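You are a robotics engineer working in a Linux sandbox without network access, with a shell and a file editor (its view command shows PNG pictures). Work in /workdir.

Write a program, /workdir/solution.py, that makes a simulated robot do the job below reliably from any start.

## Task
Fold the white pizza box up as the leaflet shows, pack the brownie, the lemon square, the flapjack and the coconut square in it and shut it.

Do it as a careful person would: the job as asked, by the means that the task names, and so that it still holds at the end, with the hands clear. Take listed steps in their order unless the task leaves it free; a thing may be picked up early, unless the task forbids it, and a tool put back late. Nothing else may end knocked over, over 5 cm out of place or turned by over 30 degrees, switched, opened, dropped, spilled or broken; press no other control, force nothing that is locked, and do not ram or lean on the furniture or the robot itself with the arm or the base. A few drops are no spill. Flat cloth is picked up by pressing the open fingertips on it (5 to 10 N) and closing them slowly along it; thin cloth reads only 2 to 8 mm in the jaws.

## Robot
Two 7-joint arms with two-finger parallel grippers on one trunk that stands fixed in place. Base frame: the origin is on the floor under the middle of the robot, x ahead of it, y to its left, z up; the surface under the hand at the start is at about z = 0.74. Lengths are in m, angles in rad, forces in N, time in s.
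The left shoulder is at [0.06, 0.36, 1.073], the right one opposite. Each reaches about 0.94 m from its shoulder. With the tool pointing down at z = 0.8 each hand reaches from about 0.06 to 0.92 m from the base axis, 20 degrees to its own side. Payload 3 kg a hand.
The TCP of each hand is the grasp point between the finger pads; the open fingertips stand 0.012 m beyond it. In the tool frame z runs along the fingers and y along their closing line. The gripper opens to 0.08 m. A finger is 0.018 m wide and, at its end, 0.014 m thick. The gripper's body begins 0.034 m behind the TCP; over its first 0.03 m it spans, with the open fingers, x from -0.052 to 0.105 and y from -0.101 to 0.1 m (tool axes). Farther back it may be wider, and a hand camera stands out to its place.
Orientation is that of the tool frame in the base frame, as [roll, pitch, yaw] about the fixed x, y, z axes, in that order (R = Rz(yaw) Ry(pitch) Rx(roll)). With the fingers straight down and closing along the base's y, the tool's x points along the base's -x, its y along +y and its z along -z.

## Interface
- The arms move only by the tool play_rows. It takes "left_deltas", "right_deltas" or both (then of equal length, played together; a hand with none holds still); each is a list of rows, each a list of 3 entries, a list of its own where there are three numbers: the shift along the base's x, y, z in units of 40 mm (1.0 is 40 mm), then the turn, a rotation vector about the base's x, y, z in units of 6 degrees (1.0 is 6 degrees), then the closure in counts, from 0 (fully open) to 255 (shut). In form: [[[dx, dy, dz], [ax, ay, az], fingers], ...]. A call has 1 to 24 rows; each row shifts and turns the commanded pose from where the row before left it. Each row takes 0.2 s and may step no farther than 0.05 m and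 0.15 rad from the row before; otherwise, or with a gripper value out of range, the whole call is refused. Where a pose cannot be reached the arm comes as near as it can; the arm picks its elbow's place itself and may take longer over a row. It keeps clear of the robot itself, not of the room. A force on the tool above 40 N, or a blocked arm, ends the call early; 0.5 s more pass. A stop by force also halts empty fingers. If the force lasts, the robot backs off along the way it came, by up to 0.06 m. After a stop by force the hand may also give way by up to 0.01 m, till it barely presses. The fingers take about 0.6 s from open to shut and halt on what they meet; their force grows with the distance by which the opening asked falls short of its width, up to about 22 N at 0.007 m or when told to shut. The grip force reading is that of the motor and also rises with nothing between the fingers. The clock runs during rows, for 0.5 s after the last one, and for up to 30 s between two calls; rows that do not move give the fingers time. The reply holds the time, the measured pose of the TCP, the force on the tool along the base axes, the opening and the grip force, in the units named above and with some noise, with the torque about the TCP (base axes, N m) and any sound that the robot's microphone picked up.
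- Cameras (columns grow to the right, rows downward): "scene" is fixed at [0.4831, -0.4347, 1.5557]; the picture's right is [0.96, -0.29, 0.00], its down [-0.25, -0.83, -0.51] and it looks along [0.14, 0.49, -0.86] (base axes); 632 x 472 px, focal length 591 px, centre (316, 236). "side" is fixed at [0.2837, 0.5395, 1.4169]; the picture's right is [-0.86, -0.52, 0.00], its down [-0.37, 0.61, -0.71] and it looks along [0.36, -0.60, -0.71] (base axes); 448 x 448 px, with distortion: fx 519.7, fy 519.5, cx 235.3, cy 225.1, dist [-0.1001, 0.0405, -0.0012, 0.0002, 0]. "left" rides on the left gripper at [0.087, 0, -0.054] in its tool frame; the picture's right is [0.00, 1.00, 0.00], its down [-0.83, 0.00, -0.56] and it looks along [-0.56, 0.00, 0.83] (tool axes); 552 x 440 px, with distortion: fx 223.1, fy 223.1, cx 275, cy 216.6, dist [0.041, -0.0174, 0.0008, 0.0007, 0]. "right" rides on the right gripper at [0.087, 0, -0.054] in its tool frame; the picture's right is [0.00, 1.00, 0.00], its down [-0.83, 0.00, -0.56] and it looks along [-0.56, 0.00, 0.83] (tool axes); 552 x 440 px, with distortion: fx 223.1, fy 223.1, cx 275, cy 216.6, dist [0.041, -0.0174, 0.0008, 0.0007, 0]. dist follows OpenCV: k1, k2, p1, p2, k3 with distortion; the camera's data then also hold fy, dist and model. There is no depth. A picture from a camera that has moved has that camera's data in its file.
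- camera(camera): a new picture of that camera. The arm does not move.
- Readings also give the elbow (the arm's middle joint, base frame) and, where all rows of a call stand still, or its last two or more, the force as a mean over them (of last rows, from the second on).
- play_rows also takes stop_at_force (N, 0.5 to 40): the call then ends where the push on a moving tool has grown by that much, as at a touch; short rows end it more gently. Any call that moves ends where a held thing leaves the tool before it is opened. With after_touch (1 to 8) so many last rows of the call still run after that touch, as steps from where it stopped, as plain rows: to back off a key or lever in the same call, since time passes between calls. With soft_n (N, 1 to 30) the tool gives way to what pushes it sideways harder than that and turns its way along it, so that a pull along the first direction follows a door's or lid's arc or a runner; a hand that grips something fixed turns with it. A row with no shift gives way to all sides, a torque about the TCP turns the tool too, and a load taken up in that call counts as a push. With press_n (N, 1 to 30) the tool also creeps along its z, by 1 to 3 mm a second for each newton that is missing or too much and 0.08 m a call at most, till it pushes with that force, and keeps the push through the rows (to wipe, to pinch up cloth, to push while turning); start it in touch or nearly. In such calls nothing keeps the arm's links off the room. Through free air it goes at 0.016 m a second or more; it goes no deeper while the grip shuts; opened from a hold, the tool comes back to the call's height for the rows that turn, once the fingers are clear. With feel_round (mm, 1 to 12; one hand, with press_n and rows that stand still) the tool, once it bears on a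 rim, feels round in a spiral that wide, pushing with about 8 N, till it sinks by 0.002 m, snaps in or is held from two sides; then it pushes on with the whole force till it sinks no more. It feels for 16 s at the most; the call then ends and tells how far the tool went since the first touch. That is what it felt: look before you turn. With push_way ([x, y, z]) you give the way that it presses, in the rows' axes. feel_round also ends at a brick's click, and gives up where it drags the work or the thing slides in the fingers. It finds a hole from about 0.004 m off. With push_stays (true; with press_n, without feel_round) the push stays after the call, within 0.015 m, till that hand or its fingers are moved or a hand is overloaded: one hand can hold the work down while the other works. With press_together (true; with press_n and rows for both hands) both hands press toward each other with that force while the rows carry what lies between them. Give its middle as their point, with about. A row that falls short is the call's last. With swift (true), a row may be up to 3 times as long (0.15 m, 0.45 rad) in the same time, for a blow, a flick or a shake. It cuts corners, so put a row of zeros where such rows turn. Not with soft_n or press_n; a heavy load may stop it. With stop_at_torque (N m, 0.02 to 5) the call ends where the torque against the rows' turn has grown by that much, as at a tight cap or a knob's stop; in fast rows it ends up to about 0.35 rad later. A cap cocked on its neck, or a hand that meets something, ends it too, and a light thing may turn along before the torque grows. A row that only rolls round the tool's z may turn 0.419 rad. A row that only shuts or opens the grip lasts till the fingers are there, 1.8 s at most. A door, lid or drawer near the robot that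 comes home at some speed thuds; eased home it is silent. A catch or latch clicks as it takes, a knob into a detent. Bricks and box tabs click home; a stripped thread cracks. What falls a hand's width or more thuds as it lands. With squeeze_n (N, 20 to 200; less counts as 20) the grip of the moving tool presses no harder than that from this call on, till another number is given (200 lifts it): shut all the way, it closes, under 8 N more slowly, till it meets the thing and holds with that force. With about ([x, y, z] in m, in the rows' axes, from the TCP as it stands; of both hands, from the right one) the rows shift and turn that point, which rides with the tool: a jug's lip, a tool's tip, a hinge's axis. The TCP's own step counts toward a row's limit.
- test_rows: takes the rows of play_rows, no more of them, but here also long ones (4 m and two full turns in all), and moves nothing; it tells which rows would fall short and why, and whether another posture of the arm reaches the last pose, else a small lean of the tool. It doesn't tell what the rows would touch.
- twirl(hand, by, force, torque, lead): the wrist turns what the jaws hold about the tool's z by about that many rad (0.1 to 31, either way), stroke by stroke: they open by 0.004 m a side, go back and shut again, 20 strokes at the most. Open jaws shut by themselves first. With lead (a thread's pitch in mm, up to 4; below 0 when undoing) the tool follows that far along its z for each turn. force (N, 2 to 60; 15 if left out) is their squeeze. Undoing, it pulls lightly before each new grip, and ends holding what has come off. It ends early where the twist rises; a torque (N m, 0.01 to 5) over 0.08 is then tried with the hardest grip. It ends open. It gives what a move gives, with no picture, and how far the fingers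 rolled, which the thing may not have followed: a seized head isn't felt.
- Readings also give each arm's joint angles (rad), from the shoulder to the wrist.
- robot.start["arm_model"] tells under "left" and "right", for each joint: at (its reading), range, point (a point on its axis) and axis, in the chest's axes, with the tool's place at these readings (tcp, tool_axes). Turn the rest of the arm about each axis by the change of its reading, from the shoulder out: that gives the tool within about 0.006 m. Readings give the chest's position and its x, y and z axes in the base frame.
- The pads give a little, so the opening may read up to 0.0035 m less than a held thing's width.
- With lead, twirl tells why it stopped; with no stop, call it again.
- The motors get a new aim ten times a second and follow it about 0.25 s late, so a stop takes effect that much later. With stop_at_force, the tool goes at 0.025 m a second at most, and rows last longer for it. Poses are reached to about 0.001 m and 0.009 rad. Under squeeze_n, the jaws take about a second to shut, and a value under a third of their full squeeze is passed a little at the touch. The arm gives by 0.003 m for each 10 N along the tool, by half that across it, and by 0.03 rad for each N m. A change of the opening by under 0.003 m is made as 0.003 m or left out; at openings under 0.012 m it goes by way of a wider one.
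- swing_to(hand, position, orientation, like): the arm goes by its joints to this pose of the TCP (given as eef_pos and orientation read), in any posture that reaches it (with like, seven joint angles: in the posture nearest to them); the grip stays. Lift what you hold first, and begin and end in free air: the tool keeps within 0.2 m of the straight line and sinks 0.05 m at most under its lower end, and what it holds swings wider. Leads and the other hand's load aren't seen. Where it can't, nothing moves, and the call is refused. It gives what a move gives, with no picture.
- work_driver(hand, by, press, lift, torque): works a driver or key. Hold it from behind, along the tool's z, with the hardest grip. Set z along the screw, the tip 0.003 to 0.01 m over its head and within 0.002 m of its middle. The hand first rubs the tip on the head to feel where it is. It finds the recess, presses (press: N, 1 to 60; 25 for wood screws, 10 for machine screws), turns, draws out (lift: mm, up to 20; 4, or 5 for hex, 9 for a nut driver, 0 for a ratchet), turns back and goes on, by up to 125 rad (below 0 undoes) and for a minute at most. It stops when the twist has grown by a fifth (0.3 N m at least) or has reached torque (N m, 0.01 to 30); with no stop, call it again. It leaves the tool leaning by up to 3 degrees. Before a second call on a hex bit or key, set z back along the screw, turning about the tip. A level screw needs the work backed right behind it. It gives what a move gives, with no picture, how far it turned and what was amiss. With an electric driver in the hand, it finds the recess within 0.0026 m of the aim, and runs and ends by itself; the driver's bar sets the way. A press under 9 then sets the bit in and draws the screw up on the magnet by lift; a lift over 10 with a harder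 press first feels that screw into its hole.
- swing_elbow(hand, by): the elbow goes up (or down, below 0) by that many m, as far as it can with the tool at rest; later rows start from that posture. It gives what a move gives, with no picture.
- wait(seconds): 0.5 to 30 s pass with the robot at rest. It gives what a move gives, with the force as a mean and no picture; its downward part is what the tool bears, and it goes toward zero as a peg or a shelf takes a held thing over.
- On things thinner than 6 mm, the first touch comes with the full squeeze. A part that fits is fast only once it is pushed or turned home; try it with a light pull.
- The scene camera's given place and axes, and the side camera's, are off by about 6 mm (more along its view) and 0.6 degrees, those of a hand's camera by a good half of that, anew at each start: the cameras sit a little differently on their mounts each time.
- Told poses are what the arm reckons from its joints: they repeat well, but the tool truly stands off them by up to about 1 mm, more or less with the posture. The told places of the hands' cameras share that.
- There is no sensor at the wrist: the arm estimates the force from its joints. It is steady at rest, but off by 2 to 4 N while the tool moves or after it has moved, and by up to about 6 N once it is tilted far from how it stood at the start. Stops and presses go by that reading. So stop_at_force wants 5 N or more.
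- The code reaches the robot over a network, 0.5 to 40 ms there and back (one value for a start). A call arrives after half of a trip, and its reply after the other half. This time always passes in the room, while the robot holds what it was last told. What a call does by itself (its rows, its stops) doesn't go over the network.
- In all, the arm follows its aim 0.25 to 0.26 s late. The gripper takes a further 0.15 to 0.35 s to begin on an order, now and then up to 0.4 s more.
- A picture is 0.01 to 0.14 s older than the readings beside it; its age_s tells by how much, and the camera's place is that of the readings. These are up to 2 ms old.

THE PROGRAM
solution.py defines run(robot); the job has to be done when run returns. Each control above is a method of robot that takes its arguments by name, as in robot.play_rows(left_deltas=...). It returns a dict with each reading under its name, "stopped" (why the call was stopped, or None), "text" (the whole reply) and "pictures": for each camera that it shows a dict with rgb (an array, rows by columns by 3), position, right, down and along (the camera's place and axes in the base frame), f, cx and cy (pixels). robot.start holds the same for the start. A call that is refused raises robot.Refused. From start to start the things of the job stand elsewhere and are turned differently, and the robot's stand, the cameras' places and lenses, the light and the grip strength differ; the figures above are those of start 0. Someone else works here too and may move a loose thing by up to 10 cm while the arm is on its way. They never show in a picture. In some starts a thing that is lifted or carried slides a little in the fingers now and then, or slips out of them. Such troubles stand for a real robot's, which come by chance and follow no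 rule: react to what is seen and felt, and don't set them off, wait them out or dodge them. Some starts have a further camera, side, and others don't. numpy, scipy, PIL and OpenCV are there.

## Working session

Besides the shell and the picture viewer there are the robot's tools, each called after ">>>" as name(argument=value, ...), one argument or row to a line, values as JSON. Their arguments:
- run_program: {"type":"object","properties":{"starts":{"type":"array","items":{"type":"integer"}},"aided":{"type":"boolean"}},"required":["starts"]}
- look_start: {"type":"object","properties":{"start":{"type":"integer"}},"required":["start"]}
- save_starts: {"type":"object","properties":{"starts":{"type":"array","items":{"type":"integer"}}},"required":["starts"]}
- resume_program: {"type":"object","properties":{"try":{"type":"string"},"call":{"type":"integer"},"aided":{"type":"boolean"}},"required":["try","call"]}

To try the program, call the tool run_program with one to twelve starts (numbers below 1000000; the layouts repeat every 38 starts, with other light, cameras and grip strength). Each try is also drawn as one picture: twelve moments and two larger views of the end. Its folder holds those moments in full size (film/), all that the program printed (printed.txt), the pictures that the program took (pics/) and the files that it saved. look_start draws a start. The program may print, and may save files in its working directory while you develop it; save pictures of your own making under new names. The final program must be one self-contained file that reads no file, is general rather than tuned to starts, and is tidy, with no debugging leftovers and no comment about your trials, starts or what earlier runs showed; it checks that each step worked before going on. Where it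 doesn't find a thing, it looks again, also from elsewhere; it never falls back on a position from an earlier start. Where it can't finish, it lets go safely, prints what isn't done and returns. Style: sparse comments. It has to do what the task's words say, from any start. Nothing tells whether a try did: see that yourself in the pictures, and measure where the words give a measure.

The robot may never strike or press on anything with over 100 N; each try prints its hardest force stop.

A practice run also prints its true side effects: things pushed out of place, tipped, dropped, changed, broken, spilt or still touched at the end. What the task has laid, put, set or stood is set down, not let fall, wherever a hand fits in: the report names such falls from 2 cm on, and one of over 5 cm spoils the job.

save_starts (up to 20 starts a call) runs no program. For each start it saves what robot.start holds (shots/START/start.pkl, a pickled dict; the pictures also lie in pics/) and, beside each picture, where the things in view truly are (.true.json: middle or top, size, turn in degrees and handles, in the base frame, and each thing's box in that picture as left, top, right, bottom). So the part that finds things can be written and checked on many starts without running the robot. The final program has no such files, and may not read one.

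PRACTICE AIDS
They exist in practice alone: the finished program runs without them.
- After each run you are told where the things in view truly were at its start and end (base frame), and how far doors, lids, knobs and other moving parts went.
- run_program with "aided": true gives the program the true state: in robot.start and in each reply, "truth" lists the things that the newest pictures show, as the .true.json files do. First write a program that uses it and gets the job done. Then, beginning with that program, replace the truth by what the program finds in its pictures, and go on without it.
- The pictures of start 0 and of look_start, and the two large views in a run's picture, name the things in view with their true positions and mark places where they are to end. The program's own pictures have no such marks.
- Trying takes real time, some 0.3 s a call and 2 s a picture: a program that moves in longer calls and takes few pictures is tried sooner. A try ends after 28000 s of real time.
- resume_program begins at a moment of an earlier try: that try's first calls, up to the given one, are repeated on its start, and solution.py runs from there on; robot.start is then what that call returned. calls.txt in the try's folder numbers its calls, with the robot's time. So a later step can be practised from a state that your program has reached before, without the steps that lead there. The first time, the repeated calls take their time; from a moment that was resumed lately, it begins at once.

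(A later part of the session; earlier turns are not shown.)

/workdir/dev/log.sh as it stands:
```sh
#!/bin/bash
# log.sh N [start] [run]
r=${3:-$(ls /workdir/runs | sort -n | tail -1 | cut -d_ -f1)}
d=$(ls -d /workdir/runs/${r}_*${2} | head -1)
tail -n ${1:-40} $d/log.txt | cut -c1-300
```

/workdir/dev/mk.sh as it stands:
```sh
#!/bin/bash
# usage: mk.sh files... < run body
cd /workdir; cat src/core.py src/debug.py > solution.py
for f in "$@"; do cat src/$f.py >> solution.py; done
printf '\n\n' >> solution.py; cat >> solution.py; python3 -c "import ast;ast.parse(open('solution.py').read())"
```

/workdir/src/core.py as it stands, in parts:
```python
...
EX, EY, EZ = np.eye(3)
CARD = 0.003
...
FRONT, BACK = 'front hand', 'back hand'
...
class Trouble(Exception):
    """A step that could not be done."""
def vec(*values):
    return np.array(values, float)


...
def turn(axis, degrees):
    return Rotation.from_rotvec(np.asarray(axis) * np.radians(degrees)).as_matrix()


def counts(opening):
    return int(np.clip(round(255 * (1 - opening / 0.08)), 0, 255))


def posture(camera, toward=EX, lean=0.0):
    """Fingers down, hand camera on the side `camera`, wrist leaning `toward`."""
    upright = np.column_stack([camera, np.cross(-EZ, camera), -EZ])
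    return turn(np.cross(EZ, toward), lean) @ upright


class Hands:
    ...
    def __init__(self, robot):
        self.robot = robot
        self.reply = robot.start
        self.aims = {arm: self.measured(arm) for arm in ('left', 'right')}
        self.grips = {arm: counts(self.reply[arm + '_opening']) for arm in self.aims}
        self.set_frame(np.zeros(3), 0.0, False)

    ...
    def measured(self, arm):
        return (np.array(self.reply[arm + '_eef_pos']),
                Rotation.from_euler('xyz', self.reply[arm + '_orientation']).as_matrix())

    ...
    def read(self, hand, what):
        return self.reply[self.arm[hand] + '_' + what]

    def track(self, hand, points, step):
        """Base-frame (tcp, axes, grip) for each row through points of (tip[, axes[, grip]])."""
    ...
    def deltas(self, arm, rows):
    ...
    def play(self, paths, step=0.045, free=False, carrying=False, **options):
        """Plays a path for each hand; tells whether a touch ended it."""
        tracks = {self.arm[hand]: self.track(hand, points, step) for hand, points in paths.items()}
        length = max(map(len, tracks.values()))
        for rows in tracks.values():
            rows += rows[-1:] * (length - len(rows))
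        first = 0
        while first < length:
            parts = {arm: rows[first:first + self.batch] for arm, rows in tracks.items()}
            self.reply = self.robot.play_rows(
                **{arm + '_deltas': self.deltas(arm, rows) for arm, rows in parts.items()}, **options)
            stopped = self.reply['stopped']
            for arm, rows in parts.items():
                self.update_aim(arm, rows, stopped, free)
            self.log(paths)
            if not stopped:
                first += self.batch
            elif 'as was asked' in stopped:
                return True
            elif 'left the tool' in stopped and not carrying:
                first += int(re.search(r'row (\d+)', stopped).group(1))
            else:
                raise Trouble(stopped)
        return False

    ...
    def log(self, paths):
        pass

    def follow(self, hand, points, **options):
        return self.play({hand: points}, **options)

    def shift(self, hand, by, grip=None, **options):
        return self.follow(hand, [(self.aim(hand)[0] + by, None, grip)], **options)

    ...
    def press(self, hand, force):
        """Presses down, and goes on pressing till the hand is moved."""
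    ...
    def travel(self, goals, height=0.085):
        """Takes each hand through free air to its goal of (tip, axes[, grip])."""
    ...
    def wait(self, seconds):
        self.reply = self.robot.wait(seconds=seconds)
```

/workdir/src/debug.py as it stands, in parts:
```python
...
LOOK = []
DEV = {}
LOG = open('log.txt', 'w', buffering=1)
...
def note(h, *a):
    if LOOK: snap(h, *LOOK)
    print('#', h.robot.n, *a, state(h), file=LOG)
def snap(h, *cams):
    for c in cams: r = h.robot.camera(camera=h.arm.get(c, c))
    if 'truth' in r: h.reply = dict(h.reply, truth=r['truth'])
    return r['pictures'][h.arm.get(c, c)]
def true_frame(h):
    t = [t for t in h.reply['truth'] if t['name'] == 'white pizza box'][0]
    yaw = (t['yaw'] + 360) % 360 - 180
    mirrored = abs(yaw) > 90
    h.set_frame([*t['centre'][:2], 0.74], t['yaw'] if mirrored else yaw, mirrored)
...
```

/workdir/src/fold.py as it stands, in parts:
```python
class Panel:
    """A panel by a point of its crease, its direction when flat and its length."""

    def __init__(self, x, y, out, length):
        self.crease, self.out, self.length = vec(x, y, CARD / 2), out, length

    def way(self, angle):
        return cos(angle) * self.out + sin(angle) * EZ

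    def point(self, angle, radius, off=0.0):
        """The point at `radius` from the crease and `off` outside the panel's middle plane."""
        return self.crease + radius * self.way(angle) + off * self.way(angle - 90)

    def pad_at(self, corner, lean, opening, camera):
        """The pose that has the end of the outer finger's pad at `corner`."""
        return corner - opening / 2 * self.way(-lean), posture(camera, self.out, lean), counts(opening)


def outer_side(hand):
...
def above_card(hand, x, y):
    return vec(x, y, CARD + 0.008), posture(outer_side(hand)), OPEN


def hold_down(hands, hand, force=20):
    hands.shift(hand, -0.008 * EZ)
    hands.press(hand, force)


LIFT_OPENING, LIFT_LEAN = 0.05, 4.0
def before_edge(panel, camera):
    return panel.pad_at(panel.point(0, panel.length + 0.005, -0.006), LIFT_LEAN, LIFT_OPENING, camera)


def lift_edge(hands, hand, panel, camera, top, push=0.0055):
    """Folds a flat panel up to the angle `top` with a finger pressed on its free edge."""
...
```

```bash
cd /workdir && dev/log.sh 50 | grep -v '^\[\] \[\]' | sed 's/bE[FN]=[0-9.]* //g'; python3 dev/last.py - 3 : - 552
```

```text
1 124s  B[  1.8 -82.2  60.5] e[-3.3 -0.8  0.5] F[ 0.4 -0.6 -0.6] o80.0 (f z19.2 Fz-1)    box[0 0 2] 176 t0 inner=107.2 front=89.5 top=65.4 fEN=89.7 sideF=87.9 sideN=87.9 
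2 125s  F[ 0.3 82.6 19.1] e[0. 0. 0.] F[-0.6 -0.2 -0.9] o9.2 (b z60.6 Fz-0) stopped in row 4 (left hand): the held thing left the tool; the commanded pose is now the measured one   box[ 0 -1  2] 177 t0 inner=114.1 front=90.2 top=65.5 fEN=90.0 sideF=88.1 sideN=88.1 
3 126s  F[-0.3 83.5 19.3] e[-0.3  0.3  0.3] F[-0.5 -0.  -0.5] o9.2 (b z60.6 Fz-0)    box[-1  0  2] 177 t0 inner=114.3 front=90.2 top=65.3 fEN=90.0 sideF=88.1 sideN=88.1 
4 127s  F[ 0.9 83.5 14.7] e[0.9 0.3 2.7] F[-0.8 -0.   5.2] o9.2 (b z60.6 Fz-1)    box[0 0 2] 177 t0 front=90.3 inner=116.2 top=63.4 fEN=90.0 sideF=88.0 sideN=88.0 
5 128s  F[ 0.5 83.1  9.1] e[ 0.5 -0.1  2.1] F[0.2 0.5 5.6] o9.2 (b z60.6 Fz-0)    box[0 0 2] 177 t0 front=90.4 inner=117.5 top=62.0 fEN=90.0 sideF=88.0 sideN=88.0 
6 129s  F[ 1.3 83.2  7.2] e[ 1.3 -0.   3.2] F[ 1.2 -0.9  6.4] o9.2 (b z60.6 Fz-1)    box[0 0 2] 177 t0 front=90.4 inner=117.5 top=62.1 fEN=90.0 sideF=88.0 sideN=88.0 
7 130s  F[ 1.3 83.2  7.1] e[ 1.3 -0.   6.1] F[-1.2  0.1 11.7] o9.2 (b z60.7 Fz-0)    box[0 0 2] 177 t0 front=90.4 inner=117.3 top=62.3 fEN=90.0 sideF=88.0 sideN=88.0 
8 131s  F[ 1.5 83.3  6.9] e[1.5 0.1 8.9] F[-4.7  1.9 19.2] o9.2 (b z60.8 Fz-1)    box[0 0 2] 177 t0 front=90.3 inner=114.9 top=64.9 fEN=89.8 sideF=88.1 sideN=88.1 
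9 132s  F[ 1.7 83.   6.4] e[ 1.7 -0.2 11.4] F[-7.1  1.4 25.2] o9.7 (b z60.9 Fz-1)    box[ 0 -1  2] 177 t0 front=90.2 inner=110.3 top=69.3 fEN=89.7 back=-0.6 sideF=88.3 sideN=88.3 
10 133s  F[ 2.  83.   5.5] e[ 2.  -0.2 13.5] F[-7.5  2.2 30.2] o9.2 (b z61.0 Fz-1)   {'heard': 'click, click'} box[ 0 -1  3] 177 t1 front=90.0 inner=99.9 top=80.5 fEN=89.6 back=-1.0 sideF=88.8 sideN=88.8 
['heard: click, click'] ['heard']
11 134s  F[ 2.1 82.8  5.4] e[ 2.1 -0.4 16.4] F[-6.8  1.7 32. ] o9.2 (b z61.1 Fz-0)    box[ 1 -1  2] 177 t1 front=90.0 inner=99.9 top=80.6 fEN=89.6 back=-0.8 sideF=88.8 sideN=88.8 
12 136s  F[ 2.4 82.7  5.3] e[ 2.4 -0.5 16.3] F[-8.3  2.5 36.2] o9.2 (b z61.1 Fz-0)    box[ 1 -1  2] 177 t0 front=90.0 inner=99.5 top=81.0 fEN=89.6 back=-0.6 sideF=88.8 sideN=88.8 
13 139s  F[-0.2 83.6  9.1] e[-0.2  0.2  0.1] F[ 0.4 -1.  -0.2] o60.0 (b z60.6 Fz1)    box[-3  0  2] 177 t0 front=89.5 inner=99.7 top=79.3 fEN=89.6 sideF=88.7 sideN=88.7 
14 141s  F[ -0.9 100.4 119.7] e[-0.5  0.2 -0.2] F[-0.6 -1.6  0.6] o60.0 (b z60.5 Fz0)    box[-3  0  2] 177 t0 top=79.3 inner=99.7 front=89.5 fEN=89.6 sideF=88.7 sideN=88.7 
# 16 end box[-3  0  2] 177 t0 top=79.3 inner=99.7 front=89.5 fEN=89.6 sideF=88.7 sideN=88.7 
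```

```bash
cd /workdir
cat > src/lid.py <<'EOF'


def push_over(hands, hand, panel, first, top):
    """Pushes a panel that already stands at the angle `first` over with the fingers' sides."""
    def pose(angle, gap=0.0):
        lean = np.interp(angle, [20, 100, 150], [15, 15, 5])
        corner = panel.point(angle, panel.length, CARD / 2) - 0.008 * panel.way(max(angle, 90 - lean)) + gap * panel.out
        corner -= np.interp(angle, [100, 160], [0, 0.004]) * EZ
        return corner + 0.009 * panel.way(-lean), posture(panel.out, panel.out, lean), counts(0.05)

    hands.travel({hand: pose(first, 0.008)}, height=0.07)
    hands.follow(hand, [pose(angle) for angle in np.linspace(first, top, int((top - first) / 8))])


def fold_lid_edges(hands, wing_top=155, flap_top=172):
    wings = [Panel(side * 0.077, -0.265, side * EX, 0.04) for side in (1, -1)]
    flap = Panel(0.0, -0.2976, -EY, 0.04)
    hands.travel({BACK: before_edge(wings[0], -EY)})
    hands.travel({FRONT: (*above_card(FRONT, 0.0, -0.155)[:2], counts(0.064))})
    hold_down(hands, FRONT, 28)
    for wing in wings:
        hands.travel({BACK: before_edge(wing, -EY)}, height=0.07)
        lift_edge(hands, BACK, wing, -EY, wing_top, 0.0065)
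        hands.wait(1.5)
        note(hands, 'wing pressed')
        hands.shift(BACK, 0.06 * EZ, step=0.02)
        note(hands, 'wing rest')
    hands.travel({BACK: before_edge(flap, -EX)}, height=0.07)
    lift_edge(hands, BACK, flap, -EX, 55)
    note(hands, 'flap lifted')
    hands.shift(BACK, -0.03 * EY + 0.01 * EZ)
    note(hands, 'flap rest')
    push_over(hands, BACK, flap, 22, flap_top)
    hands.wait(2.5)
    note(hands, 'flap pressed')
    hands.shift(BACK, 0.06 * EZ - 0.02 * EY, step=0.02)
    note(hands, 'flap rest')
EOF
dev/mk.sh fold lid <<'EOF'
@guarded
def run(h):
    true_frame(h); LOOK.append(BACK); h.batch=6
    fold_lid_edges(h)
    snap(h,FRONT,'scene')
EOF
```

```text
(no output)
```

>>> resume_program(
  try="026_start29",
  call=108,
  aided=true,
)

```text
start 29: the program ran to its end; ended at 147 s after 6 calls; force stops 0; side effects: none; picture: runs/027_start29/film.png
truly, at the start (base frame, m): white pizza box middle [0.607, 0.027, 0.741], turned 179.0 degrees; brownie middle [0.798, 0.124, 0.759], turned -93.0 degrees; white pizza box inside top [0.607, 0.026, 0.743], turned 179.0 degrees; lemon square middle [0.795, 0.042, 0.759], turned -90.0 degrees; flapjack middle [0.793, -0.04, 0.759], turned -95.0 degrees; coconut square middle [0.79, -0.121, 0.759], turned -91.0 degrees; white pizza box lid middle [0.602, -0.189, 0.741], turned to 0.0 degrees (shut 90.0, open 0.0); blue lolly stick middle [0.563, 0.377, 0.797], turned -90.0 degrees; white pizza box lid flap middle [0.6, -0.29, 0.741], turned to 0.0 degrees (shut 90.0, open 0.0); purple lolly stick middle [0.638, 0.377, 0.797], turned -90.0 degrees; white pizza box left lid wing middle [0.698, -0.194, 0.741], turned to 0.0 degrees (shut 90.0, open 0.0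); white pizza box right lid wing middle [0.506, -0.19, 0.741], turned to 0.0 degrees (shut 90.0, open 0.0); green lolly stick middle [0.713, 0.377, 0.797], turned -90.0 degrees; white pizza box back wall middle [0.604, -0.083, 0.741], turned to -0.0 degrees (shut 90.0, open 0.0); orange lolly stick middle [0.563, 0.453, 0.797], turned -90.0 degrees; yellow lolly stick middle [0.638, 0.453, 0.797], turned -90.0 degrees
truly, at the end (base frame, m): white pizza box middle [0.607, 0.026, 0.742], turned 177.0 degrees; brownie middle [0.798, 0.124, 0.759], turned -93.0 degrees; white pizza box inside top [0.607, 0.025, 0.743], turned 177.0 degrees; lemon square middle [0.795, 0.042, 0.759], turned -90.0 degrees; flapjack middle [0.793, -0.04, 0.759], turned -95.0 degrees; coconut square middle [0.79, -0.121, 0.759], turned -91.0 degrees; white pizza box left lid wing middle [0.69, -0.198, 0.742], turned to 0.3 degrees (shut 90.0, open 0.0); white pizza box back wall middle [0.601, -0.084, 0.742], turned to -0.3 degrees (shut 90.0, open 0.0); white pizza box left back ear middle [0.657, -0.058, 0.766], turned to 93.0 degrees (shut 90.0, open 0.0); white pizza box right back ear middle [0.547, -0.053, 0.766], turned to 90.7 degrees (shut 90.0, open 0.0); white pizza box lid middle [0.595, -0.19, 0.741], turned to 0.2 degrees (shut 90.0, open 0.0); white pizza box lid flap middle [0.59, -0.29, 0.742], turned to 0.0 degrees (shut 90.0, open 0.0); white pizza box right lid wing middle [0.499, -0.188, 0.742], turned to 0.3 degrees (shut 90.0, open 0.0); white pizza box left side middle [0.689, 0.022, 0.766], turned to 88.7 degrees (shut 90.0, open 0.0); white pizza box right side middle [0.525, 0.031, 0.766], turned to 88.7 degrees (shut 90.0, open 0.0); white pizza box wall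 top middle [0.611, 0.11, 0.79], turned to 79.3 degrees (shut 90.0, open 0.0)
truly, parts that move: white pizza box lid turns from 90 (shut) to 0 (open) degrees: 0 at the start, -0.5 to 0.2 on the way, 0.2 at the end; white pizza box lid flap turns from 90 (shut) to 0 (open) degrees: 0 at the start, 0 to 0 on the way, 0 at the end; white pizza box left lid wing turns from 90 (shut) to 0 (open) degrees: 0 at the start, 0 to 0.3 on the way, 0.3 at the end; white pizza box right lid wing turns from 90 (shut) to 0 (open) degrees: 0 at the start, 0 to 0.3 on the way, 0.3 at the end; white pizza box back wall turns from 90 (shut) to 0 (open) degrees: -0 at the start, -1 to 0.5 on the way, -0.3 at the end; white pizza box inner wall turns from 90 (shut) to 0 (open) degrees: 100.2 at the start, 99.5 to 117.5 on the way, 99.7 at the end; white pizza box front wall turns from 90 (shut) to 0 (open) degrees: 90.3 at the start, 89.5 to 90.4 on the way, 89.5 at the end; white pizza box wall top turns from 90 (shut) to 0 (open) degrees: 66.2 at the start, 62 to 81 on the way, 79.3 at the end
Refused: row 1 steps farther than a row can; nothing moved
```

```bash
cd /workdir && dev/log.sh 70 | sed -E 's/(bE[FN]|fE[FN]|side[FN]|inner|top|front)=[0-9.]* //g' | cut -c1-200; python3 dev/last.py - 4 : - 420
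```

```text
1 142s fold_lid_edges B[  97.1 -265.8   85.2] e[ 0.  -0.4  0.1] F[-0.6  1.   0.3] o49.9 (f z119.7 Fz-0)    box[0 0 2] 177 t0 
2 143s fold_lid_edges B[  97.4 -265.1    9.2] e[ 0.1 -0.  -0. ] F[ 0.4 -0.6  0.2] o49.9 (f z119.8 Fz-0)    box[0 0 2] 177 t0 
3 145s fold_lid_edges F[  1.7 -39.4 100.7] e[ 0.4 -0.3  0. ] F[-0.4  0.2  0.6] o63.9 (b z8.9 Fz-1)    box[0 0 2] 177 t0 
4 147s fold_lid_edges F[  -0.  -130.9   88.7] e[0. 0. 0.] F[ 0.4  0.4 -1.2] o63.9 (b z8.9 Fz0)    box[0 0 2] 177 t0 
Traceback (most recent call last):
  File "solution.py", line 254, in run
    try: f(h)
         ~^^^
  File "solution.py", line 429, in run
    fold_lid_edges(h)
    ~~~~~~~~~~~~~~^^^
  File "solution.py", line 405, in fold_lid_edges
    hands.travel({FRONT: (*above_card(FRONT, 0.0, -0.155)[:2], counts(0.064))})
    ~~~~~~~~~~~~^^^^^^^^^^^^^^^^^^^^^^^^^^^^^^^^^^^^^^^^^^^^^^^^^^^^^^^^^^^^^^^
  File "solution.py", line 188, in travel
    self.play({hand: self.route(hand, *goal, height=height) for hand, goal in goals.items()}, free=True)
    ~~~~~~~~~^^^^^^^^^^^^^^^^^^^^^^^^^^^^^^^^^^^^^^^^^^^^^^^^^^^^^^^^^^^^^^^^^^^^^^^^^^^^^^^^^^^^^^^^^^^
  File "solution.py", line 125, in play
    self.reply = self.robot.play_rows(
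                 ~~~~~~~~~~~~~~~~~~~~^
  File "solution.py", line 228, in f
    return getattr(s.r, k)(**kw)
           ~~~~~~~~~~~~~~~^^^^^^
Refused: row 1 steps farther than a row can; nothing moved

# 6 end box[0 0 2] 177 t0 
```

```bash
cd /workdir && dev/mk.sh fold lid <<'EOF'
@guarded
def run(h):
    true_frame(h)
    def txt(r): return [l for l in r['text'].split('\n') if not re.match('(left|right)_|chest|t:|truth',l)]
    def test(goals):
        tr = {h.arm[k]: h.track(k, [g], 4.0) for k,g in goals.items()}
        n = max(map(len,tr.values()))
        for r in tr.values(): r += r[-1:]*(n-len(r))
        r = h.robot.test_rows(**{a+'_deltas': h.deltas(a, rows) for a,rows in tr.items()})
        print({k:np.round(g[0]*1000) for k,g in goals.items()}, txt(r), file=LOG)
    h.travel({BACK: before_edge(Panel(0.077, -0.265, EX, 0.04), -EY)})
    h.play({FRONT:[(vec(0,-.05,.085),posture(EY))]}, free=True)
    h.play({FRONT:[(vec(0,-.155,.085),posture(EY))]}, free=True)
    print(txt(h.reply), [k for k in h.reply if not re.match('(left|right)_',k)], file=LOG)
    h.play({FRONT:[(vec(0,-.10,.06),posture(EY))]}, free=True)
    for lean in (0,10,20):
        test({FRONT:(vec(0,-.155,.011),posture(EY,EY,lean))})
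    print(h.read(FRONT,'elbow'), h.read(BACK,'elbow'), file=LOG)
    snap(h,'scene','side')
EOF
```

```text
(no output)
```

>>> resume_program(
  try="026_start29",
  call=108,
  aided=true,
)

```text
start 29: the program ran to its end; ended at 148 s after 9 calls; force stops 0; side effects: none; picture: runs/028_start29/film.png
truly, at the start (base frame, m): white pizza box middle [0.607, 0.027, 0.741], turned 179.0 degrees; brownie middle [0.798, 0.124, 0.759], turned -93.0 degrees; white pizza box inside top [0.607, 0.026, 0.743], turned 179.0 degrees; lemon square middle [0.795, 0.042, 0.759], turned -90.0 degrees; flapjack middle [0.793, -0.04, 0.759], turned -95.0 degrees; coconut square middle [0.79, -0.121, 0.759], turned -91.0 degrees; white pizza box lid middle [0.602, -0.189, 0.741], turned to 0.0 degrees (shut 90.0, open 0.0); blue lolly stick middle [0.563, 0.377, 0.797], turned -90.0 degrees; white pizza box lid flap middle [0.6, -0.29, 0.741], turned to 0.0 degrees (shut 90.0, open 0.0); purple lolly stick middle [0.638, 0.377, 0.797], turned -90.0 degrees; white pizza box left lid wing middle [0.698, -0.194, 0.741], turned to 0.0 degrees (shut 90.0, open 0.0); white pizza box right lid wing middle [0.506, -0.19, 0.741], turned to 0.0 degrees (shut 90.0, open 0.0); green lolly stick middle [0.713, 0.377, 0.797], turned -90.0 degrees; white pizza box back wall middle [0.604, -0.083, 0.741], turned to -0.0 degrees (shut 90.0, open 0.0); orange lolly stick middle [0.563, 0.453, 0.797], turned -90.0 degrees; yellow lolly stick middle [0.638, 0.453, 0.797], turned -90.0 degrees
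truly, at the end (base frame, m): white pizza box middle [0.607, 0.026, 0.742], turned 177.0 degrees; brownie middle [0.798, 0.124, 0.759], turned -93.0 degrees; white pizza box inside top [0.607, 0.025, 0.743], turned 177.0 degrees; lemon square middle [0.795, 0.042, 0.759], turned -90.0 degrees; flapjack middle [0.793, -0.04, 0.759], turned -95.0 degrees; coconut square middle [0.79, -0.121, 0.759], turned -91.0 degrees; white pizza box left lid wing middle [0.69, -0.198, 0.742], turned to 0.3 degrees (shut 90.0, open 0.0); white pizza box back wall middle [0.601, -0.084, 0.742], turned to -0.3 degrees (shut 90.0, open 0.0); white pizza box left back ear middle [0.657, -0.058, 0.766], turned to 93.0 degrees (shut 90.0, open 0.0); white pizza box right back ear middle [0.547, -0.053, 0.766], turned to 90.7 degrees (shut 90.0, open 0.0); white pizza box lid middle [0.595, -0.19, 0.741], turned to 0.2 degrees (shut 90.0, open 0.0); white pizza box lid flap middle [0.59, -0.29, 0.742], turned to 0.0 degrees (shut 90.0, open 0.0); white pizza box left side middle [0.689, 0.022, 0.766], turned to 88.7 degrees (shut 90.0, open 0.0); white pizza box right side middle [0.525, 0.031, 0.766], turned to 88.7 degrees (shut 90.0, open 0.0); white pizza box right lid wing middle [0.499, -0.188, 0.742], turned to 0.3 degrees (shut 90.0, open 0.0); white pizza box wall top middle [0.611, 0.11, 0.79], turned to 79.3 degrees (shut 90.0, open 0.0)
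truly, parts that move: white pizza box lid turns from 90 (shut) to 0 (open) degrees: 0 at the start, 0 to 0.2 on the way, 0.2 at the end; white pizza box lid flap turns from 90 (shut) to 0 (open) degrees: 0 at the start, 0 to 0 on the way, 0 at the end; white pizza box left lid wing turns from 90 (shut) to 0 (open) degrees: 0 at the start, 0 to 0.3 on the way, 0.3 at the end; white pizza box right lid wing turns from 90 (shut) to 0 (open) degrees: 0 at the start, 0 to 0.3 on the way, 0.3 at the end; white pizza box back wall turns from 90 (shut) to 0 (open) degrees: -0 at the start, -0.3 to -0 on the way, -0.3 at the end; white pizza box left back ear turns from 90 (shut) to 0 (open) degrees: 93 at the start, 93 to 93 on the way, 93 at the end; white pizza box right back ear turns from 90 (shut) to 0 (open) degrees: 90.7 at the start, 90.7 to 90.7 on the way, 90.7 at the end; white pizza box wall top turns from 90 (shut) to 0 (open) degrees: 79.3 at the start, 79.3 to 79.3 on the way, 79.3 at the end
```

```bash
cd /workdir && dev/log.sh 70 | sed -E 's/(bE[FN]|fE[FN]|side[FN]|inner|top|front)=[0-9.]* //g' | cut -c1-200; grep -v '^[0-9]' runs/028*/log.txt; python3 dev/last.py - 2 : - 700
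```

```text
1 143s  B[  96.6 -265.3   10.2] e[-0.2 -0.1  0.5] F[-1.5  0.2 -0.3] o49.9 (f z119.8 Fz1)    box[0 0 2] 177 t0 
2 146s  F[  0.5 -50.6  85.4] e[ 0.3 -0.3  0.2] F[-0.3  0.4  1.2] o60.0 (b z9.1 Fz-1)    box[0 0 2] 177 t0 
3 147s  F[  -0.1 -129.4   85. ] e[0. 0. 0.] F[-0.5 -0.  -0.2] o60.0 (b z9.0 Fz-1)    box[0 0 2] 177 t0 
['left hand out of reach, approached as far as the arm can: row 3 (row 3: the arm would meet the other arm; short by 0.026 m and 0.0 rad)', "left joints allow a turn about the tool's z of: [0.175, -0.
4 148s  F[ -0.  -99.8  60.9] e[-0.   0.1  0.5] F[-0.2 -1.2 -1.1] o60.0 (b z9.2 Fz-0)    box[0 0 2] 177 t0 
{'front hand': array([   0., -155.,   11.])} ['left hand would fall short: row 1 (row 1: the arm would meet the other arm; short by 0.032 m and 0.0 rad; no clear posture reaches the last pose from her
{'front hand': array([   0., -155.,   11.])} ['every row is in reach']
{'front hand': array([   0., -155.,   11.])} ['every row is in reach']
[0.3049, 0.219, 1.2361] [0.344, -0.3701, 1.234]
# 9 end box[0 0 2] 177 t0 
['left hand out of reach, approached as far as the arm can: row 3 (row 3: the arm would meet the other arm; short by 0.026 m and 0.0 rad)', "left joints allow a turn about the tool's z of: [0.175, -0.873]"] ['stopped', 'text', 't', 'left hand out of reach, approached as far as the arm can', "left joints allow a turn about the tool's z of", 'chest position', 'chest axes', 'truth', 'pictures']
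{'front hand': array([   0., -155.,   11.])} ['left hand would fall short: row 1 (row 1: the arm would meet the other arm; short by 0.032 m and 0.0 rad; no clear posture reaches the last pose from here; it does with the tool turned by [-0.192, -0.175, 0.0] rad about the base axes)']
{'front hand': array([   0., -155.,   11.])} ['every row is in reach']
{'front hand': array([   0., -155.,   11.])} ['every row is in reach']
[0.3049, 0.219, 1.2361] [0.344, -0.3701, 1.234]
# 9 end box[0 0 2] 177 t0 bEF=93 bEN=91 sideF=89 sideN=89 top=79 
```

View /workdir/pics/v.png

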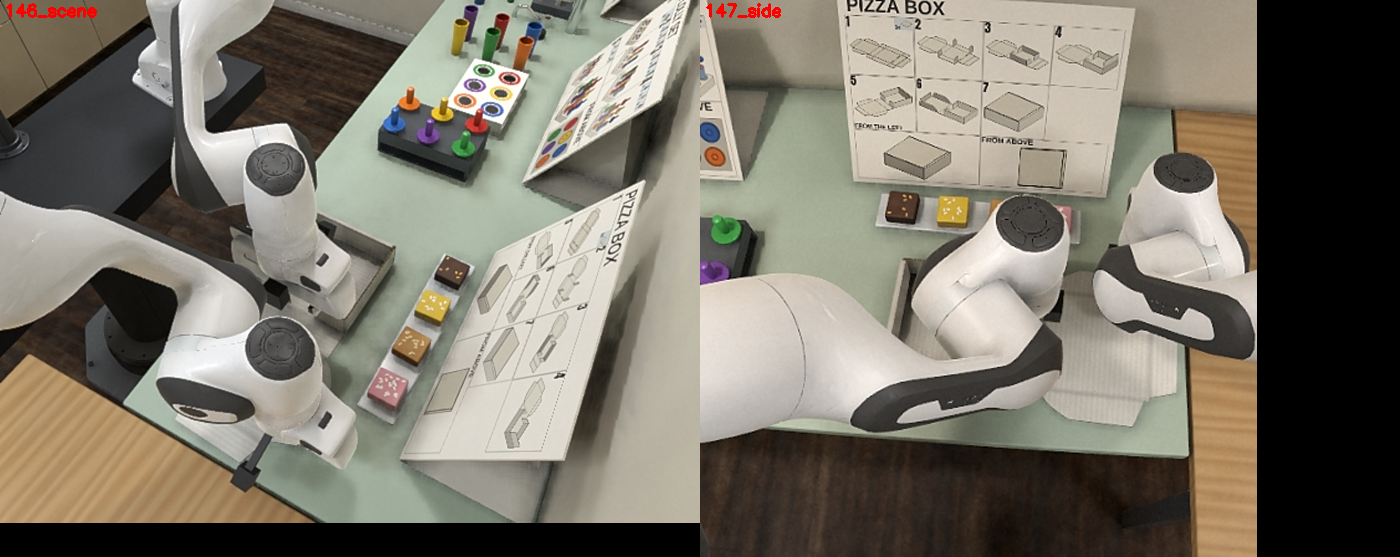

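```bash
cd /workdir && python3 - <<'EOF'
s=open('src/core.py').read()
s=s.replace("""            self.log(paths)
            if not stopped:""","""            self.log(paths)
            short = re.search(r'.*out of reach.*', self.reply['text'])
            if short:
                self.aims.update({arm: self.measured(arm) for arm in parts})
                raise Trouble(short.group())
            if not stopped:""")
open('src/core.py','w').write(s)
s=open('src/fold.py').read()
s=s.replace('''    def pad_at(self, corner, lean, opening, camera):
        """The pose that has the end of the outer finger's pad at `corner`."""
        return corner - opening / 2 * self.way(-lean), posture(camera, self.out, lean), counts(opening)''','''    def pad_at(self, corner, lean, opening, camera):
        """The pose that has the end of the outer finger's pad at `corner`."""
        aside = turn(np.cross(EZ, camera), self.aside)
        return (corner - opening / 2 * aside @ self.way(-lean), aside @ posture(camera, self.out, lean),
                counts(opening))''')
s=s.replace('''    def __init__(self, x, y, out, length):
        self.crease, self.out, self.length = vec(x, y, CARD / 2), out, length''','''    def __init__(self, x, y, out, length, aside=0.0):
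        self.crease, self.out, self.length, self.aside = vec(x, y, CARD / 2), out, length, aside''')
open('src/fold.py','w').write(s)
s=open('src/lid.py').read()
s=s.replace("side * EX, 0.04) for","side * EX, 0.04, 10) for")
s=s.replace("""    hands.travel({FRONT: (*above_card(FRONT, 0.0, -0.155)[:2], counts(0.064))})""","""    hands.travel({FRONT: (vec(0, -0.155, 0.012), posture(EY, EY, 10), counts(0.064))})""")
open('src/lid.py','w').write(s)
EOF
dev/mk.sh fold lid <<'EOF'
@guarded
def run(h):
    true_frame(h); LOOK.append(BACK); h.batch=6
    fold_lid_edges(h)
    snap(h,FRONT,'scene')
EOF
cat > dev/l.sh <<'EOF'
#!/bin/bash
/workdir/dev/log.sh "$@" | sed -E 's/(bE[FN]|fE[FN]|side[FN]|inner|top|front)=[0-9.]* //g; s/stopped in row [0-9]+ \((.)[a-z]+ hand\): the held thing left the tool; the commanded pose is now the measured one/LEFT(\1)/; s/  +/ /g' | cut -c1-220
EOF
chmod +x dev/l.sh
```

```text
(no output)
```

>>> resume_program(
  try="026_start29",
  call=108,
  aided=true,
)

```text
start 29: the program ran to its end; ended at 200 s after 50 calls; force stops 0; side effects: bake box lid is still touched; picture: runs/029_start29/film.png
truly, at the start (base frame, m): white pizza box middle [0.607, 0.027, 0.741], turned 179.0 degrees; brownie middle [0.798, 0.124, 0.759], turned -93.0 degrees; white pizza box inside top [0.607, 0.026, 0.743], turned 179.0 degrees; lemon square middle [0.795, 0.042, 0.759], turned -90.0 degrees; flapjack middle [0.793, -0.04, 0.759], turned -95.0 degrees; coconut square middle [0.79, -0.121, 0.759], turned -91.0 degrees; white pizza box lid middle [0.602, -0.189, 0.741], turned to 0.0 degrees (shut 90.0, open 0.0); blue lolly stick middle [0.563, 0.377, 0.797], turned -90.0 degrees; white pizza box lid flap middle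 [0.6, -0.29, 0.741], turned to 0.0 degrees (shut 90.0, open 0.0); purple lolly stick middle [0.638, 0.377, 0.797], turned -90.0 degrees; white pizza box left lid wing middle [0.698, -0.194, 0.741], turned to 0.0 degrees (shut 90.0, open 0.0); white pizza box right lid wing middle [0.506, -0.19, 0.741], turned to 0.0 degrees (shut 90.0, open 0.0); green lolly stick middle [0.713, 0.377, 0.797], turned -90.0 degrees; white pizza box back wall middle [0.604, -0.083, 0.741], turned to -0.0 degrees (shut 90.0, open 0.0); orange lolly stick middle [0.563, 0.453, 0.797], turned -90.0 degrees; yellow lolly stick middle [0.638, 0.453, 0.797], turned -90.0 degrees
truly, at the end (base frame, m): white pizza box middle [0.61, 0.025, 0.742], turned 177.0 degrees; brownie middle [0.798, 0.124, 0.759], turned -93.0 degrees; white pizza box inside top [0.61, 0.023, 0.743], turned 177.0 degrees; lemon square middle [0.795, 0.042, 0.759], turned -90.0 degrees; flapjack middle [0.793, -0.04, 0.759], turned -95.0 degrees; coconut square middle [0.79, -0.121, 0.759], turned -91.0 degrees; white pizza box back wall middle [0.605, -0.086, 0.741], turned to -0.1 degrees (shut 90.0, open 0.0); white pizza box lid flap middle [0.595, -0.27, 0.761], turned to 98.2 degrees (shut 90.0, open 0.0); white pizza box lid middle [0.599, -0.191, 0.741], turned to 0.2 degrees (shut 90.0, open 0.0); white pizza box left back ear middle [0.661, -0.06, 0.766], turned to 93.0 degrees (shut 90.0, open 0.0); white pizza box right back ear middle [0.551, -0.055, 0.766], turned to 90.7 degrees (shut 90.0, open 0.0); white pizza box left lid wing middle [0.695, -0.199, 0.742], turned to 0.4 degrees (shut 90.0, open 0.0); white pizza box right lid wing middle [0.504, -0.189, 0.742], turned to 1.1 degrees (shut 90.0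, open 0.0); white pizza box left side middle [0.692, 0.021, 0.766], turned to 88.5 degrees (shut 90.0, open 0.0); white pizza box right side middle [0.528, 0.029, 0.766], turned to 88.5 degrees (shut 90.0, open 0.0); narrow platter middle [0.794, 0.001, 0.744], turned -92.0 degrees
truly, parts that move: white pizza box lid turns from 90 (shut) to 0 (open) degrees: 0 at the start, 0 to 0.2 on the way, 0.2 at the end; white pizza box lid flap turns from 90 (shut) to 0 (open) degrees: 0 at the start, -0.1 to 172 on the way, 98.2 at the end; white pizza box left lid wing turns from 90 (shut) to 0 (open) degrees: 0 at the start, 0 to 0.4 on the way, 0.4 at the end; white pizza box right lid wing turns from 90 (shut) to 0 (open) degrees: 0 at the start, 0 to 1.1 on the way, 1.1 at the end; white pizza box back wall turns from 90 (shut) to 0 (open) degrees: -0 at the start, -0.3 to -0 on the way, -0.1 at the end; white pizza box left back ear turns from 90 (shut) to 0 (open) degrees: 93 at the start, 93 to 93 on the way, 93 at the end; white pizza box right back ear turns from 90 (shut) to 0 (open) degrees: 90.7 at the start, 90.7 to 90.7 on the way, 90.7 at the end; white pizza box wall top turns from 90 (shut) to 0 (open) degrees: 79.3 at the start, 79.3 to 79.3 on the way, 79.3 at the end
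```

```bash
cd /workdir && dev/l.sh 70; python3 dev/last.py - 4 : - 420
```

```text
1 142s fold_lid_edges B[ 97.1 -265.3 85.4] e[ 0. -0. 0.2] F[-0.8 1.6 0.1] o49.9 (f z120.0 Fz-0) box[0 0 2] 177 t0 
2 143s fold_lid_edges B[ 97.4 -266. 8.8] e[ 0.2 -0.4 -0.2] F[-0.1 -0.1 0. ] o49.9 (f z119.7 Fz0) box[0 0 2] 177 t0 
3 145s fold_lid_edges F[ 1.1 -39.7 100.8] e[ 0.1 -0.5 0. ] F[-0.6 0.2 0.6] o63.9 (b z8.9 Fz0) box[0 0 2] 177 t0 
4 147s fold_lid_edges F[ -0. -155. 49.] e[-0. 0. 0.2] F[ 1.3 -1.2 -1.2] o63.9 (b z8.7 Fz-1) box[0 0 2] 177 t0 
5 148s fold_lid_edges F[ 0.2 -155.2 12.3] e[ 0.1 -0.1 0.1] F[-1. -0.6 -1.3] o63.9 (b z8.8 Fz-1) box[0 0 2] 177 t0 
6 148s hold_down/fold_lid_edges F[ 0. -155.1 4.5] e[-0.1 0. 0.3] F[ 0.3 -1.1 0.2] o63.9 (b z8.8 Fz-1) box[0 0 2] 177 t0 
7 150s press/hold_down F[ 1.7 -156.1 3.9] e[ 1.6 -1. -0.3] F[-5. 3.1 26.2] o63.9 (b z9.6 Fz-1) box[ 1 -1 2] 177 t0 
8 151s fold_lid_edges B[ 96.3 -264.8 9.6] e[-0.4 0.3 0.2] F[ 0.1 0.8 -0.5] o49.9 (f z3.9 Fz27) box[ 1 -1 2] 177 t0 
9 153s lift_edge/fold_lid_edges B[ 90.3 -267.7 4.7] e[ 4.7 -2.4 2.7] F[10.7 -1.1 0.1] o52.7 (f z4.0 Fz28) box[ 3 -2 2] 176 t0 
10 156s lift_edge/fold_lid_edges B[ 78.4 -266.1 28.4] e[ 0.2 -0.3 -0.6] F[-1. 1.1 -1.6] o49.9 (f z4.0 Fz28) box[ 3 -2 2] 176 t0 
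11 157s lift_edge/fold_lid_edges B[ 51.4 -266.1 44. ] e[ 0.4 0.1 -0.9] F[-0.8 1.2 -0.3] o49.9 (f z4.0 Fz28) box[ 3 -2 2] 176 t0 
12 159s lift_edge/fold_lid_edges B[ 20.8 -266.5 30.4] e[ 0.2 -0.3 -0.8] F[ 0.1 0.5 -1.3] o49.9 (f z4.0 Fz28) box[ 3 -2 2] 176 t0 
13 160s lift_edge/fold_lid_edges B[ 16.9 -266.2 25.3] e[-0.4 -0. -0.9] F[-0.3 0.6 -0.9] o49.9 (f z4.0 Fz29) box[ 3 -2 2] 176 t0 
# 15 wing pressed box[ 3 -2 2] 176 t0 
16 163s fold_lid_edges B[ 16.6 -266.6 84.8] e[-0.6 -0.5 -1.4] F[-0.3 0.4 -1.6] o49.9 (f z4.0 Fz28) box[ 3 -2 2] 176 t0 
# 17 wing rest box[ 3 -2 2] 176 t0 
18 164s fold_lid_edges B[ -97.3 -265.8 7.9] e[-0. -0. -0.] F[-0.7 0.9 -1.2] o49.9 (f z4.0 Fz28) box[ 3 -2 2] 176 t0 
19 165s fold_lid_edges B[ -97. -265.1 9.7] e[0. 0.1 0.2] F[-0.6 0.8 -1.2] o49.9 (f z4.0 Fz28) box[ 3 -2 2] 176 t0 
20 167s lift_edge/fold_lid_edges B[ -89.4 -265.3 4. ] e[-3.8 -0. 2. ] F[-10.6 0.3 8. ] o52.2 (f z4.1 Fz26) box[ 3 -2 2] 176 t0 
21 169s lift_edge/fold_lid_edges B[ -78.1 -265.7 29.8] e[0.2 0.2 0.8] F[-1.9 1.9 -0.9] o49.9 (f z3.8 Fz27) box[ 3 -2 2] 177 t0 wingN=1 
22 170s lift_edge/fold_lid_edges B[ -50.7 -266.5 45. ] e[ 0.3 -0.3 0.1] F[-1.5 1.5 -0.6] o49.9 (f z3.8 Fz28) box[ 3 -2 2] 177 t0 wingN=1 
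23 172s lift_edge/fold_lid_edges B[ -20. -266.4 30.8] e[ 0.6 -0.2 -0.4] F[-1.6 0.1 -0.5] o49.9 (f z3.8 Fz27) box[ 3 -2 2] 177 t0 wingN=1 
24 173s lift_edge/fold_lid_edges B[ -16.7 -265.7 26. ] e[ 0.6 0.4 -0.2] F[-1.8 0.3 0.4] o49.9 (f z3.8 Fz27) box[ 3 -2 2] 177 t0 wingN=1 
# 26 wing pressed box[ 3 -2 2] 177 t0 wingN=1 
27 176s fold_lid_edges B[ -17.1 -266.3 85.6] e[ 0.2 -0.2 -0.6] F[-0.3 -0. -0.7] o49.9 (f z3.7 Fz27) box[ 3 -2 2] 177 t0 wingN=1 
# 28 wing rest box[ 3 -2 2] 177 t0 wingN=1 
29 178s fold_lid_edges B[ -7.4 -294.3 77.7] e[ 0.2 -0. 0.2] F[-0.3 0.9 -0.5] o49.9 (f z3.8 Fz27) box[ 3 -2 2] 177 t0 wingN=1 
30 180s fold_lid_edges B[ -0.1 -317.7 39.3] e[-0. -0. -0.1] F[-1.2 0.7 -0.5] o49.9 (f z3.7 Fz27) box[ 3 -2 2] 177 t0 wingN=1 
31 180s fold_lid_edges B[ -0.1 -317.7 9.8] e[-0. -0. 0.3] F[ 0.4 0.6 -0.6] o49.9 (f z3.7 Fz27) box[ 3 -2 2] 177 t0 wingN=1 
32 182s lift_edge/fold_lid_edges B[ 0.2 -313.1 3.1] e[ 0.2 -6. 1.1] F[ -0.7 -12.1 4.4] o52.7 (f z3.7 Fz27) box[ 3 -2 2] 177 t0 wingN=1 
33 184s lift_edge/fold_lid_edges B[ -0. -300.3 28. ] e[-0. -0.1 -0.3] F[ 0.2 1. -0.6] o49.9 (f z3.9 Fz27) box[ 3 -1 2] 177 t0 flap=10 wingN=1 
34 185s lift_edge/fold_lid_edges B[ -0.4 -294. 36.9] e[-0.4 -0.2 -0. ] F[-0.2 0.5 -1.8] o49.9 (f z3.9 Fz28) box[ 3 -1 2] 177 t0 flap=10 wingN=1 
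# 35 flap lifted box[ 3 -1 2] 177 t0 flap=10 wingN=1 
36 186s fold_lid_edges B[ -0.5 -323.4 46.5] e[-0.5 0.5 -0.4] F[-0.5 2.5 -0.8] o49.9 (f z3.9 Fz28) box[ 3 -1 2] 177 t0 flap=10 wingN=1 
# 37 flap rest box[ 3 -1 2] 177 t0 flap=10 wingN=1 
38 188s push_over/fold_lid_edges B[ 0.3 -336.1 69.8] e[ 0.2 -0.2 -0.1] F[-0.9 2.1 -0.8] o49.9 (f z3.9 Fz27) box[ 3 -1 2] 177 t0 flap=10 wingN=1 
39 189s push_over/fold_lid_edges B[ 0.2 -349.8 70.1] e[0.1 0. 0.1] F[-0.6 2.3 -0.3] o49.9 (f z3.9 Fz28) box[ 3 -1 2] 177 t0 flap=10 wingN=1 
40 190s push_over/fold_lid_edges B[ -0. -350.1 5.4] e[-0. -0.1 0.2] F[-0.4 1. 0. ] o49.9 (f z3.9 Fz28) box[ 3 -1 2] 177 t0 flap=10 wingN=1 
41 192s push_over/fold_lid_edges B[ 0.4 -323. 27.2] e[ 0.4 -1.2 -0.2] F[-1.8 -4.4 0.9] o50.1 (f z3.9 Fz27) box[ 3 -1 2] 177 t0 flap=66 wingN=1 
42 194s push_over/fold_lid_edges B[ 0.4 -293.2 27.5] e[ 0.4 -1. 0.4] F[ 0.1 -3.8 1.4] o49.9 (f z3.9 Fz27) box[ 3 -1 2] 177 t0 flap=121 wingN=1 
43 196s push_over/fold_lid_edges B[ -0. -277. 7.1] e[-0. -1.9 4.4] F[-5.8 -4.7 11.5] o49.9 (f z3.9 Fz26) box[ 3 -1 2] 177 t0 flap=172 wingN=1 
# 45 flap pressed box[ 3 -1 2] 177 t0 flap=172 wingN=1 
46 200s fold_lid_edges B[ -0.5 -294.9 61.8] e[-0.5 0.2 -0.9] F[ 0.7 1.1 -1.7] o49.9 (f z3.9 Fz26) box[ 3 -1 2] 177 t0 flap=98 wingN=1 
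# 47 flap rest box[ 3 -1 2] 177 t0 flap=98 wingN=1 
# 50 end box[ 3 -1 2] 177 t0 flap=98 wingN=1 
```

```bash
cd /workdir && dev/mk.sh fold lid <<'EOF'
@guarded
def run(h):
    true_frame(h); DEV['digits']=1
    h.press(FRONT, 28)
    for side, aside, push, sink in ((1,10,.004,.004),(-1,10,.004,.002)):
        panel = Panel(side * 0.077, -0.265, side * EX, 0.04, aside)
        def pose(angle, radius, sink):
            return panel.pad_at(panel.point(angle, radius) - sink * EZ, LIFT_LEAN, LIFT_OPENING, -EY)
        h.batch=24
        h.travel({BACK: before_edge(panel, -EY)}, height=0.05)
        snap(h,BACK)
        h.follow(BACK,[pose(0,.045,-.002),pose(0,.045,sink),pose(0,.045,sink)])
        h.batch=1
        h.follow(BACK,[pose(0,.04,sink),pose(0,.04-push,sink)]+[pose(a,.04-push,sink) for a in (3,6,9,12,16,20,25,30)])
        snap(h,BACK)
        h.batch=24
        h.shift(BACK, .01*panel.out+.01*EZ)
EOF
```

```text
(no output)
```

>>> resume_program(
  try="029_start29",
  call=116,
  aided=true,
)

```text
start 29: the program ran to its end; ended at 175 s after 31 calls; force stops 0; side effects: bake box lid is still touched; picture: runs/030_start29/film.png
truly, at the start (base frame, m): white pizza box middle [0.607, 0.027, 0.741], turned 179.0 degrees; brownie middle [0.798, 0.124, 0.759], turned -93.0 degrees; white pizza box inside top [0.607, 0.026, 0.743], turned 179.0 degrees; lemon square middle [0.795, 0.042, 0.759], turned -90.0 degrees; flapjack middle [0.793, -0.04, 0.759], turned -95.0 degrees; coconut square middle [0.79, -0.121, 0.759], turned -91.0 degrees; white pizza box lid middle [0.602, -0.189, 0.741], turned to 0.0 degrees (shut 90.0, open 0.0); blue lolly stick middle [0.563, 0.377, 0.797], turned -90.0 degrees; white pizza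 box lid flap middle [0.6, -0.29, 0.741], turned to 0.0 degrees (shut 90.0, open 0.0); purple lolly stick middle [0.638, 0.377, 0.797], turned -90.0 degrees; white pizza box left lid wing middle [0.698, -0.194, 0.741], turned to 0.0 degrees (shut 90.0, open 0.0); white pizza box right lid wing middle [0.506, -0.19, 0.741], turned to 0.0 degrees (shut 90.0, open 0.0); green lolly stick middle [0.713, 0.377, 0.797], turned -90.0 degrees; white pizza box back wall middle [0.604, -0.083, 0.741], turned to -0.0 degrees (shut 90.0, open 0.0); orange lolly stick middle [0.563, 0.453, 0.797], turned -90.0 degrees; yellow lolly stick middle [0.638, 0.453, 0.797], turned -90.0 degrees
truly, at the end (base frame, m): white pizza box middle [0.61, 0.024, 0.742], turned 177.0 degrees; brownie middle [0.798, 0.124, 0.759], turned -93.0 degrees; white pizza box inside top [0.609, 0.022, 0.743], turned 177.0 degrees; lemon square middle [0.795, 0.042, 0.759], turned -90.0 degrees; flapjack middle [0.793, -0.04, 0.759], turned -95.0 degrees; coconut square middle [0.79, -0.121, 0.759], turned -91.0 degrees; white pizza box back wall middle [0.604, -0.087, 0.741], turned to -0.2 degrees (shut 90.0, open 0.0); white pizza box right lid wing middle [0.503, -0.19, 0.742], turned to 0.9 degrees (shut 90.0, open 0.0); white pizza box lid middle [0.598, -0.192, 0.741], turned to 0.2 degrees (shut 90.0, open 0.0); white pizza box left back ear middle [0.66, -0.06, 0.766], turned to 93.0 degrees (shut 90.0, open 0.0); white pizza box right back ear middle [0.55, -0.056, 0.766], turned to 90.7 degrees (shut 90.0, open 0.0); white pizza box lid flap middle [0.593, -0.293, 0.742], turned to 0.0 degrees (shut 90.0, open 0.0); white pizza box left lid wing middle [0.694, -0.2, 0.742], turned to 0.3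 degrees (shut 90.0, open 0.0); white pizza box left side middle [0.692, 0.02, 0.766], turned to 88.6 degrees (shut 90.0, open 0.0); white pizza box right side middle [0.528, 0.028, 0.766], turned to 88.6 degrees (shut 90.0, open 0.0); narrow platter middle [0.794, 0.001, 0.744], turned -92.0 degrees
truly, parts that move: white pizza box lid turns from 90 (shut) to 0 (open) degrees: 0 at the start, 0 to 0.2 on the way, 0.2 at the end; white pizza box lid flap turns from 90 (shut) to 0 (open) degrees: 0 at the start, 0 to 0 on the way, 0 at the end; white pizza box left lid wing turns from 90 (shut) to 0 (open) degrees: 0 at the start, 0 to 1.5 on the way, 0.3 at the end; white pizza box right lid wing turns from 90 (shut) to 0 (open) degrees: 0 at the start, 0 to 6.4 on the way, 0.9 at the end; white pizza box back wall turns from 90 (shut) to 0 (open) degrees: -0 at the start, -0.3 to -0 on the way, -0.2 at the end; white pizza box left back ear turns from 90 (shut) to 0 (open) degrees: 93 at the start, 93 to 93 on the way, 93 at the end; white pizza box right back ear turns from 90 (shut) to 0 (open) degrees: 90.7 at the start, 90.7 to 90.7 on the way, 90.7 at the end; white pizza box wall top turns from 90 (shut) to 0 (open) degrees: 79.3 at the start, 79.3 to 79.3 on the way, 79.3 at the end
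```

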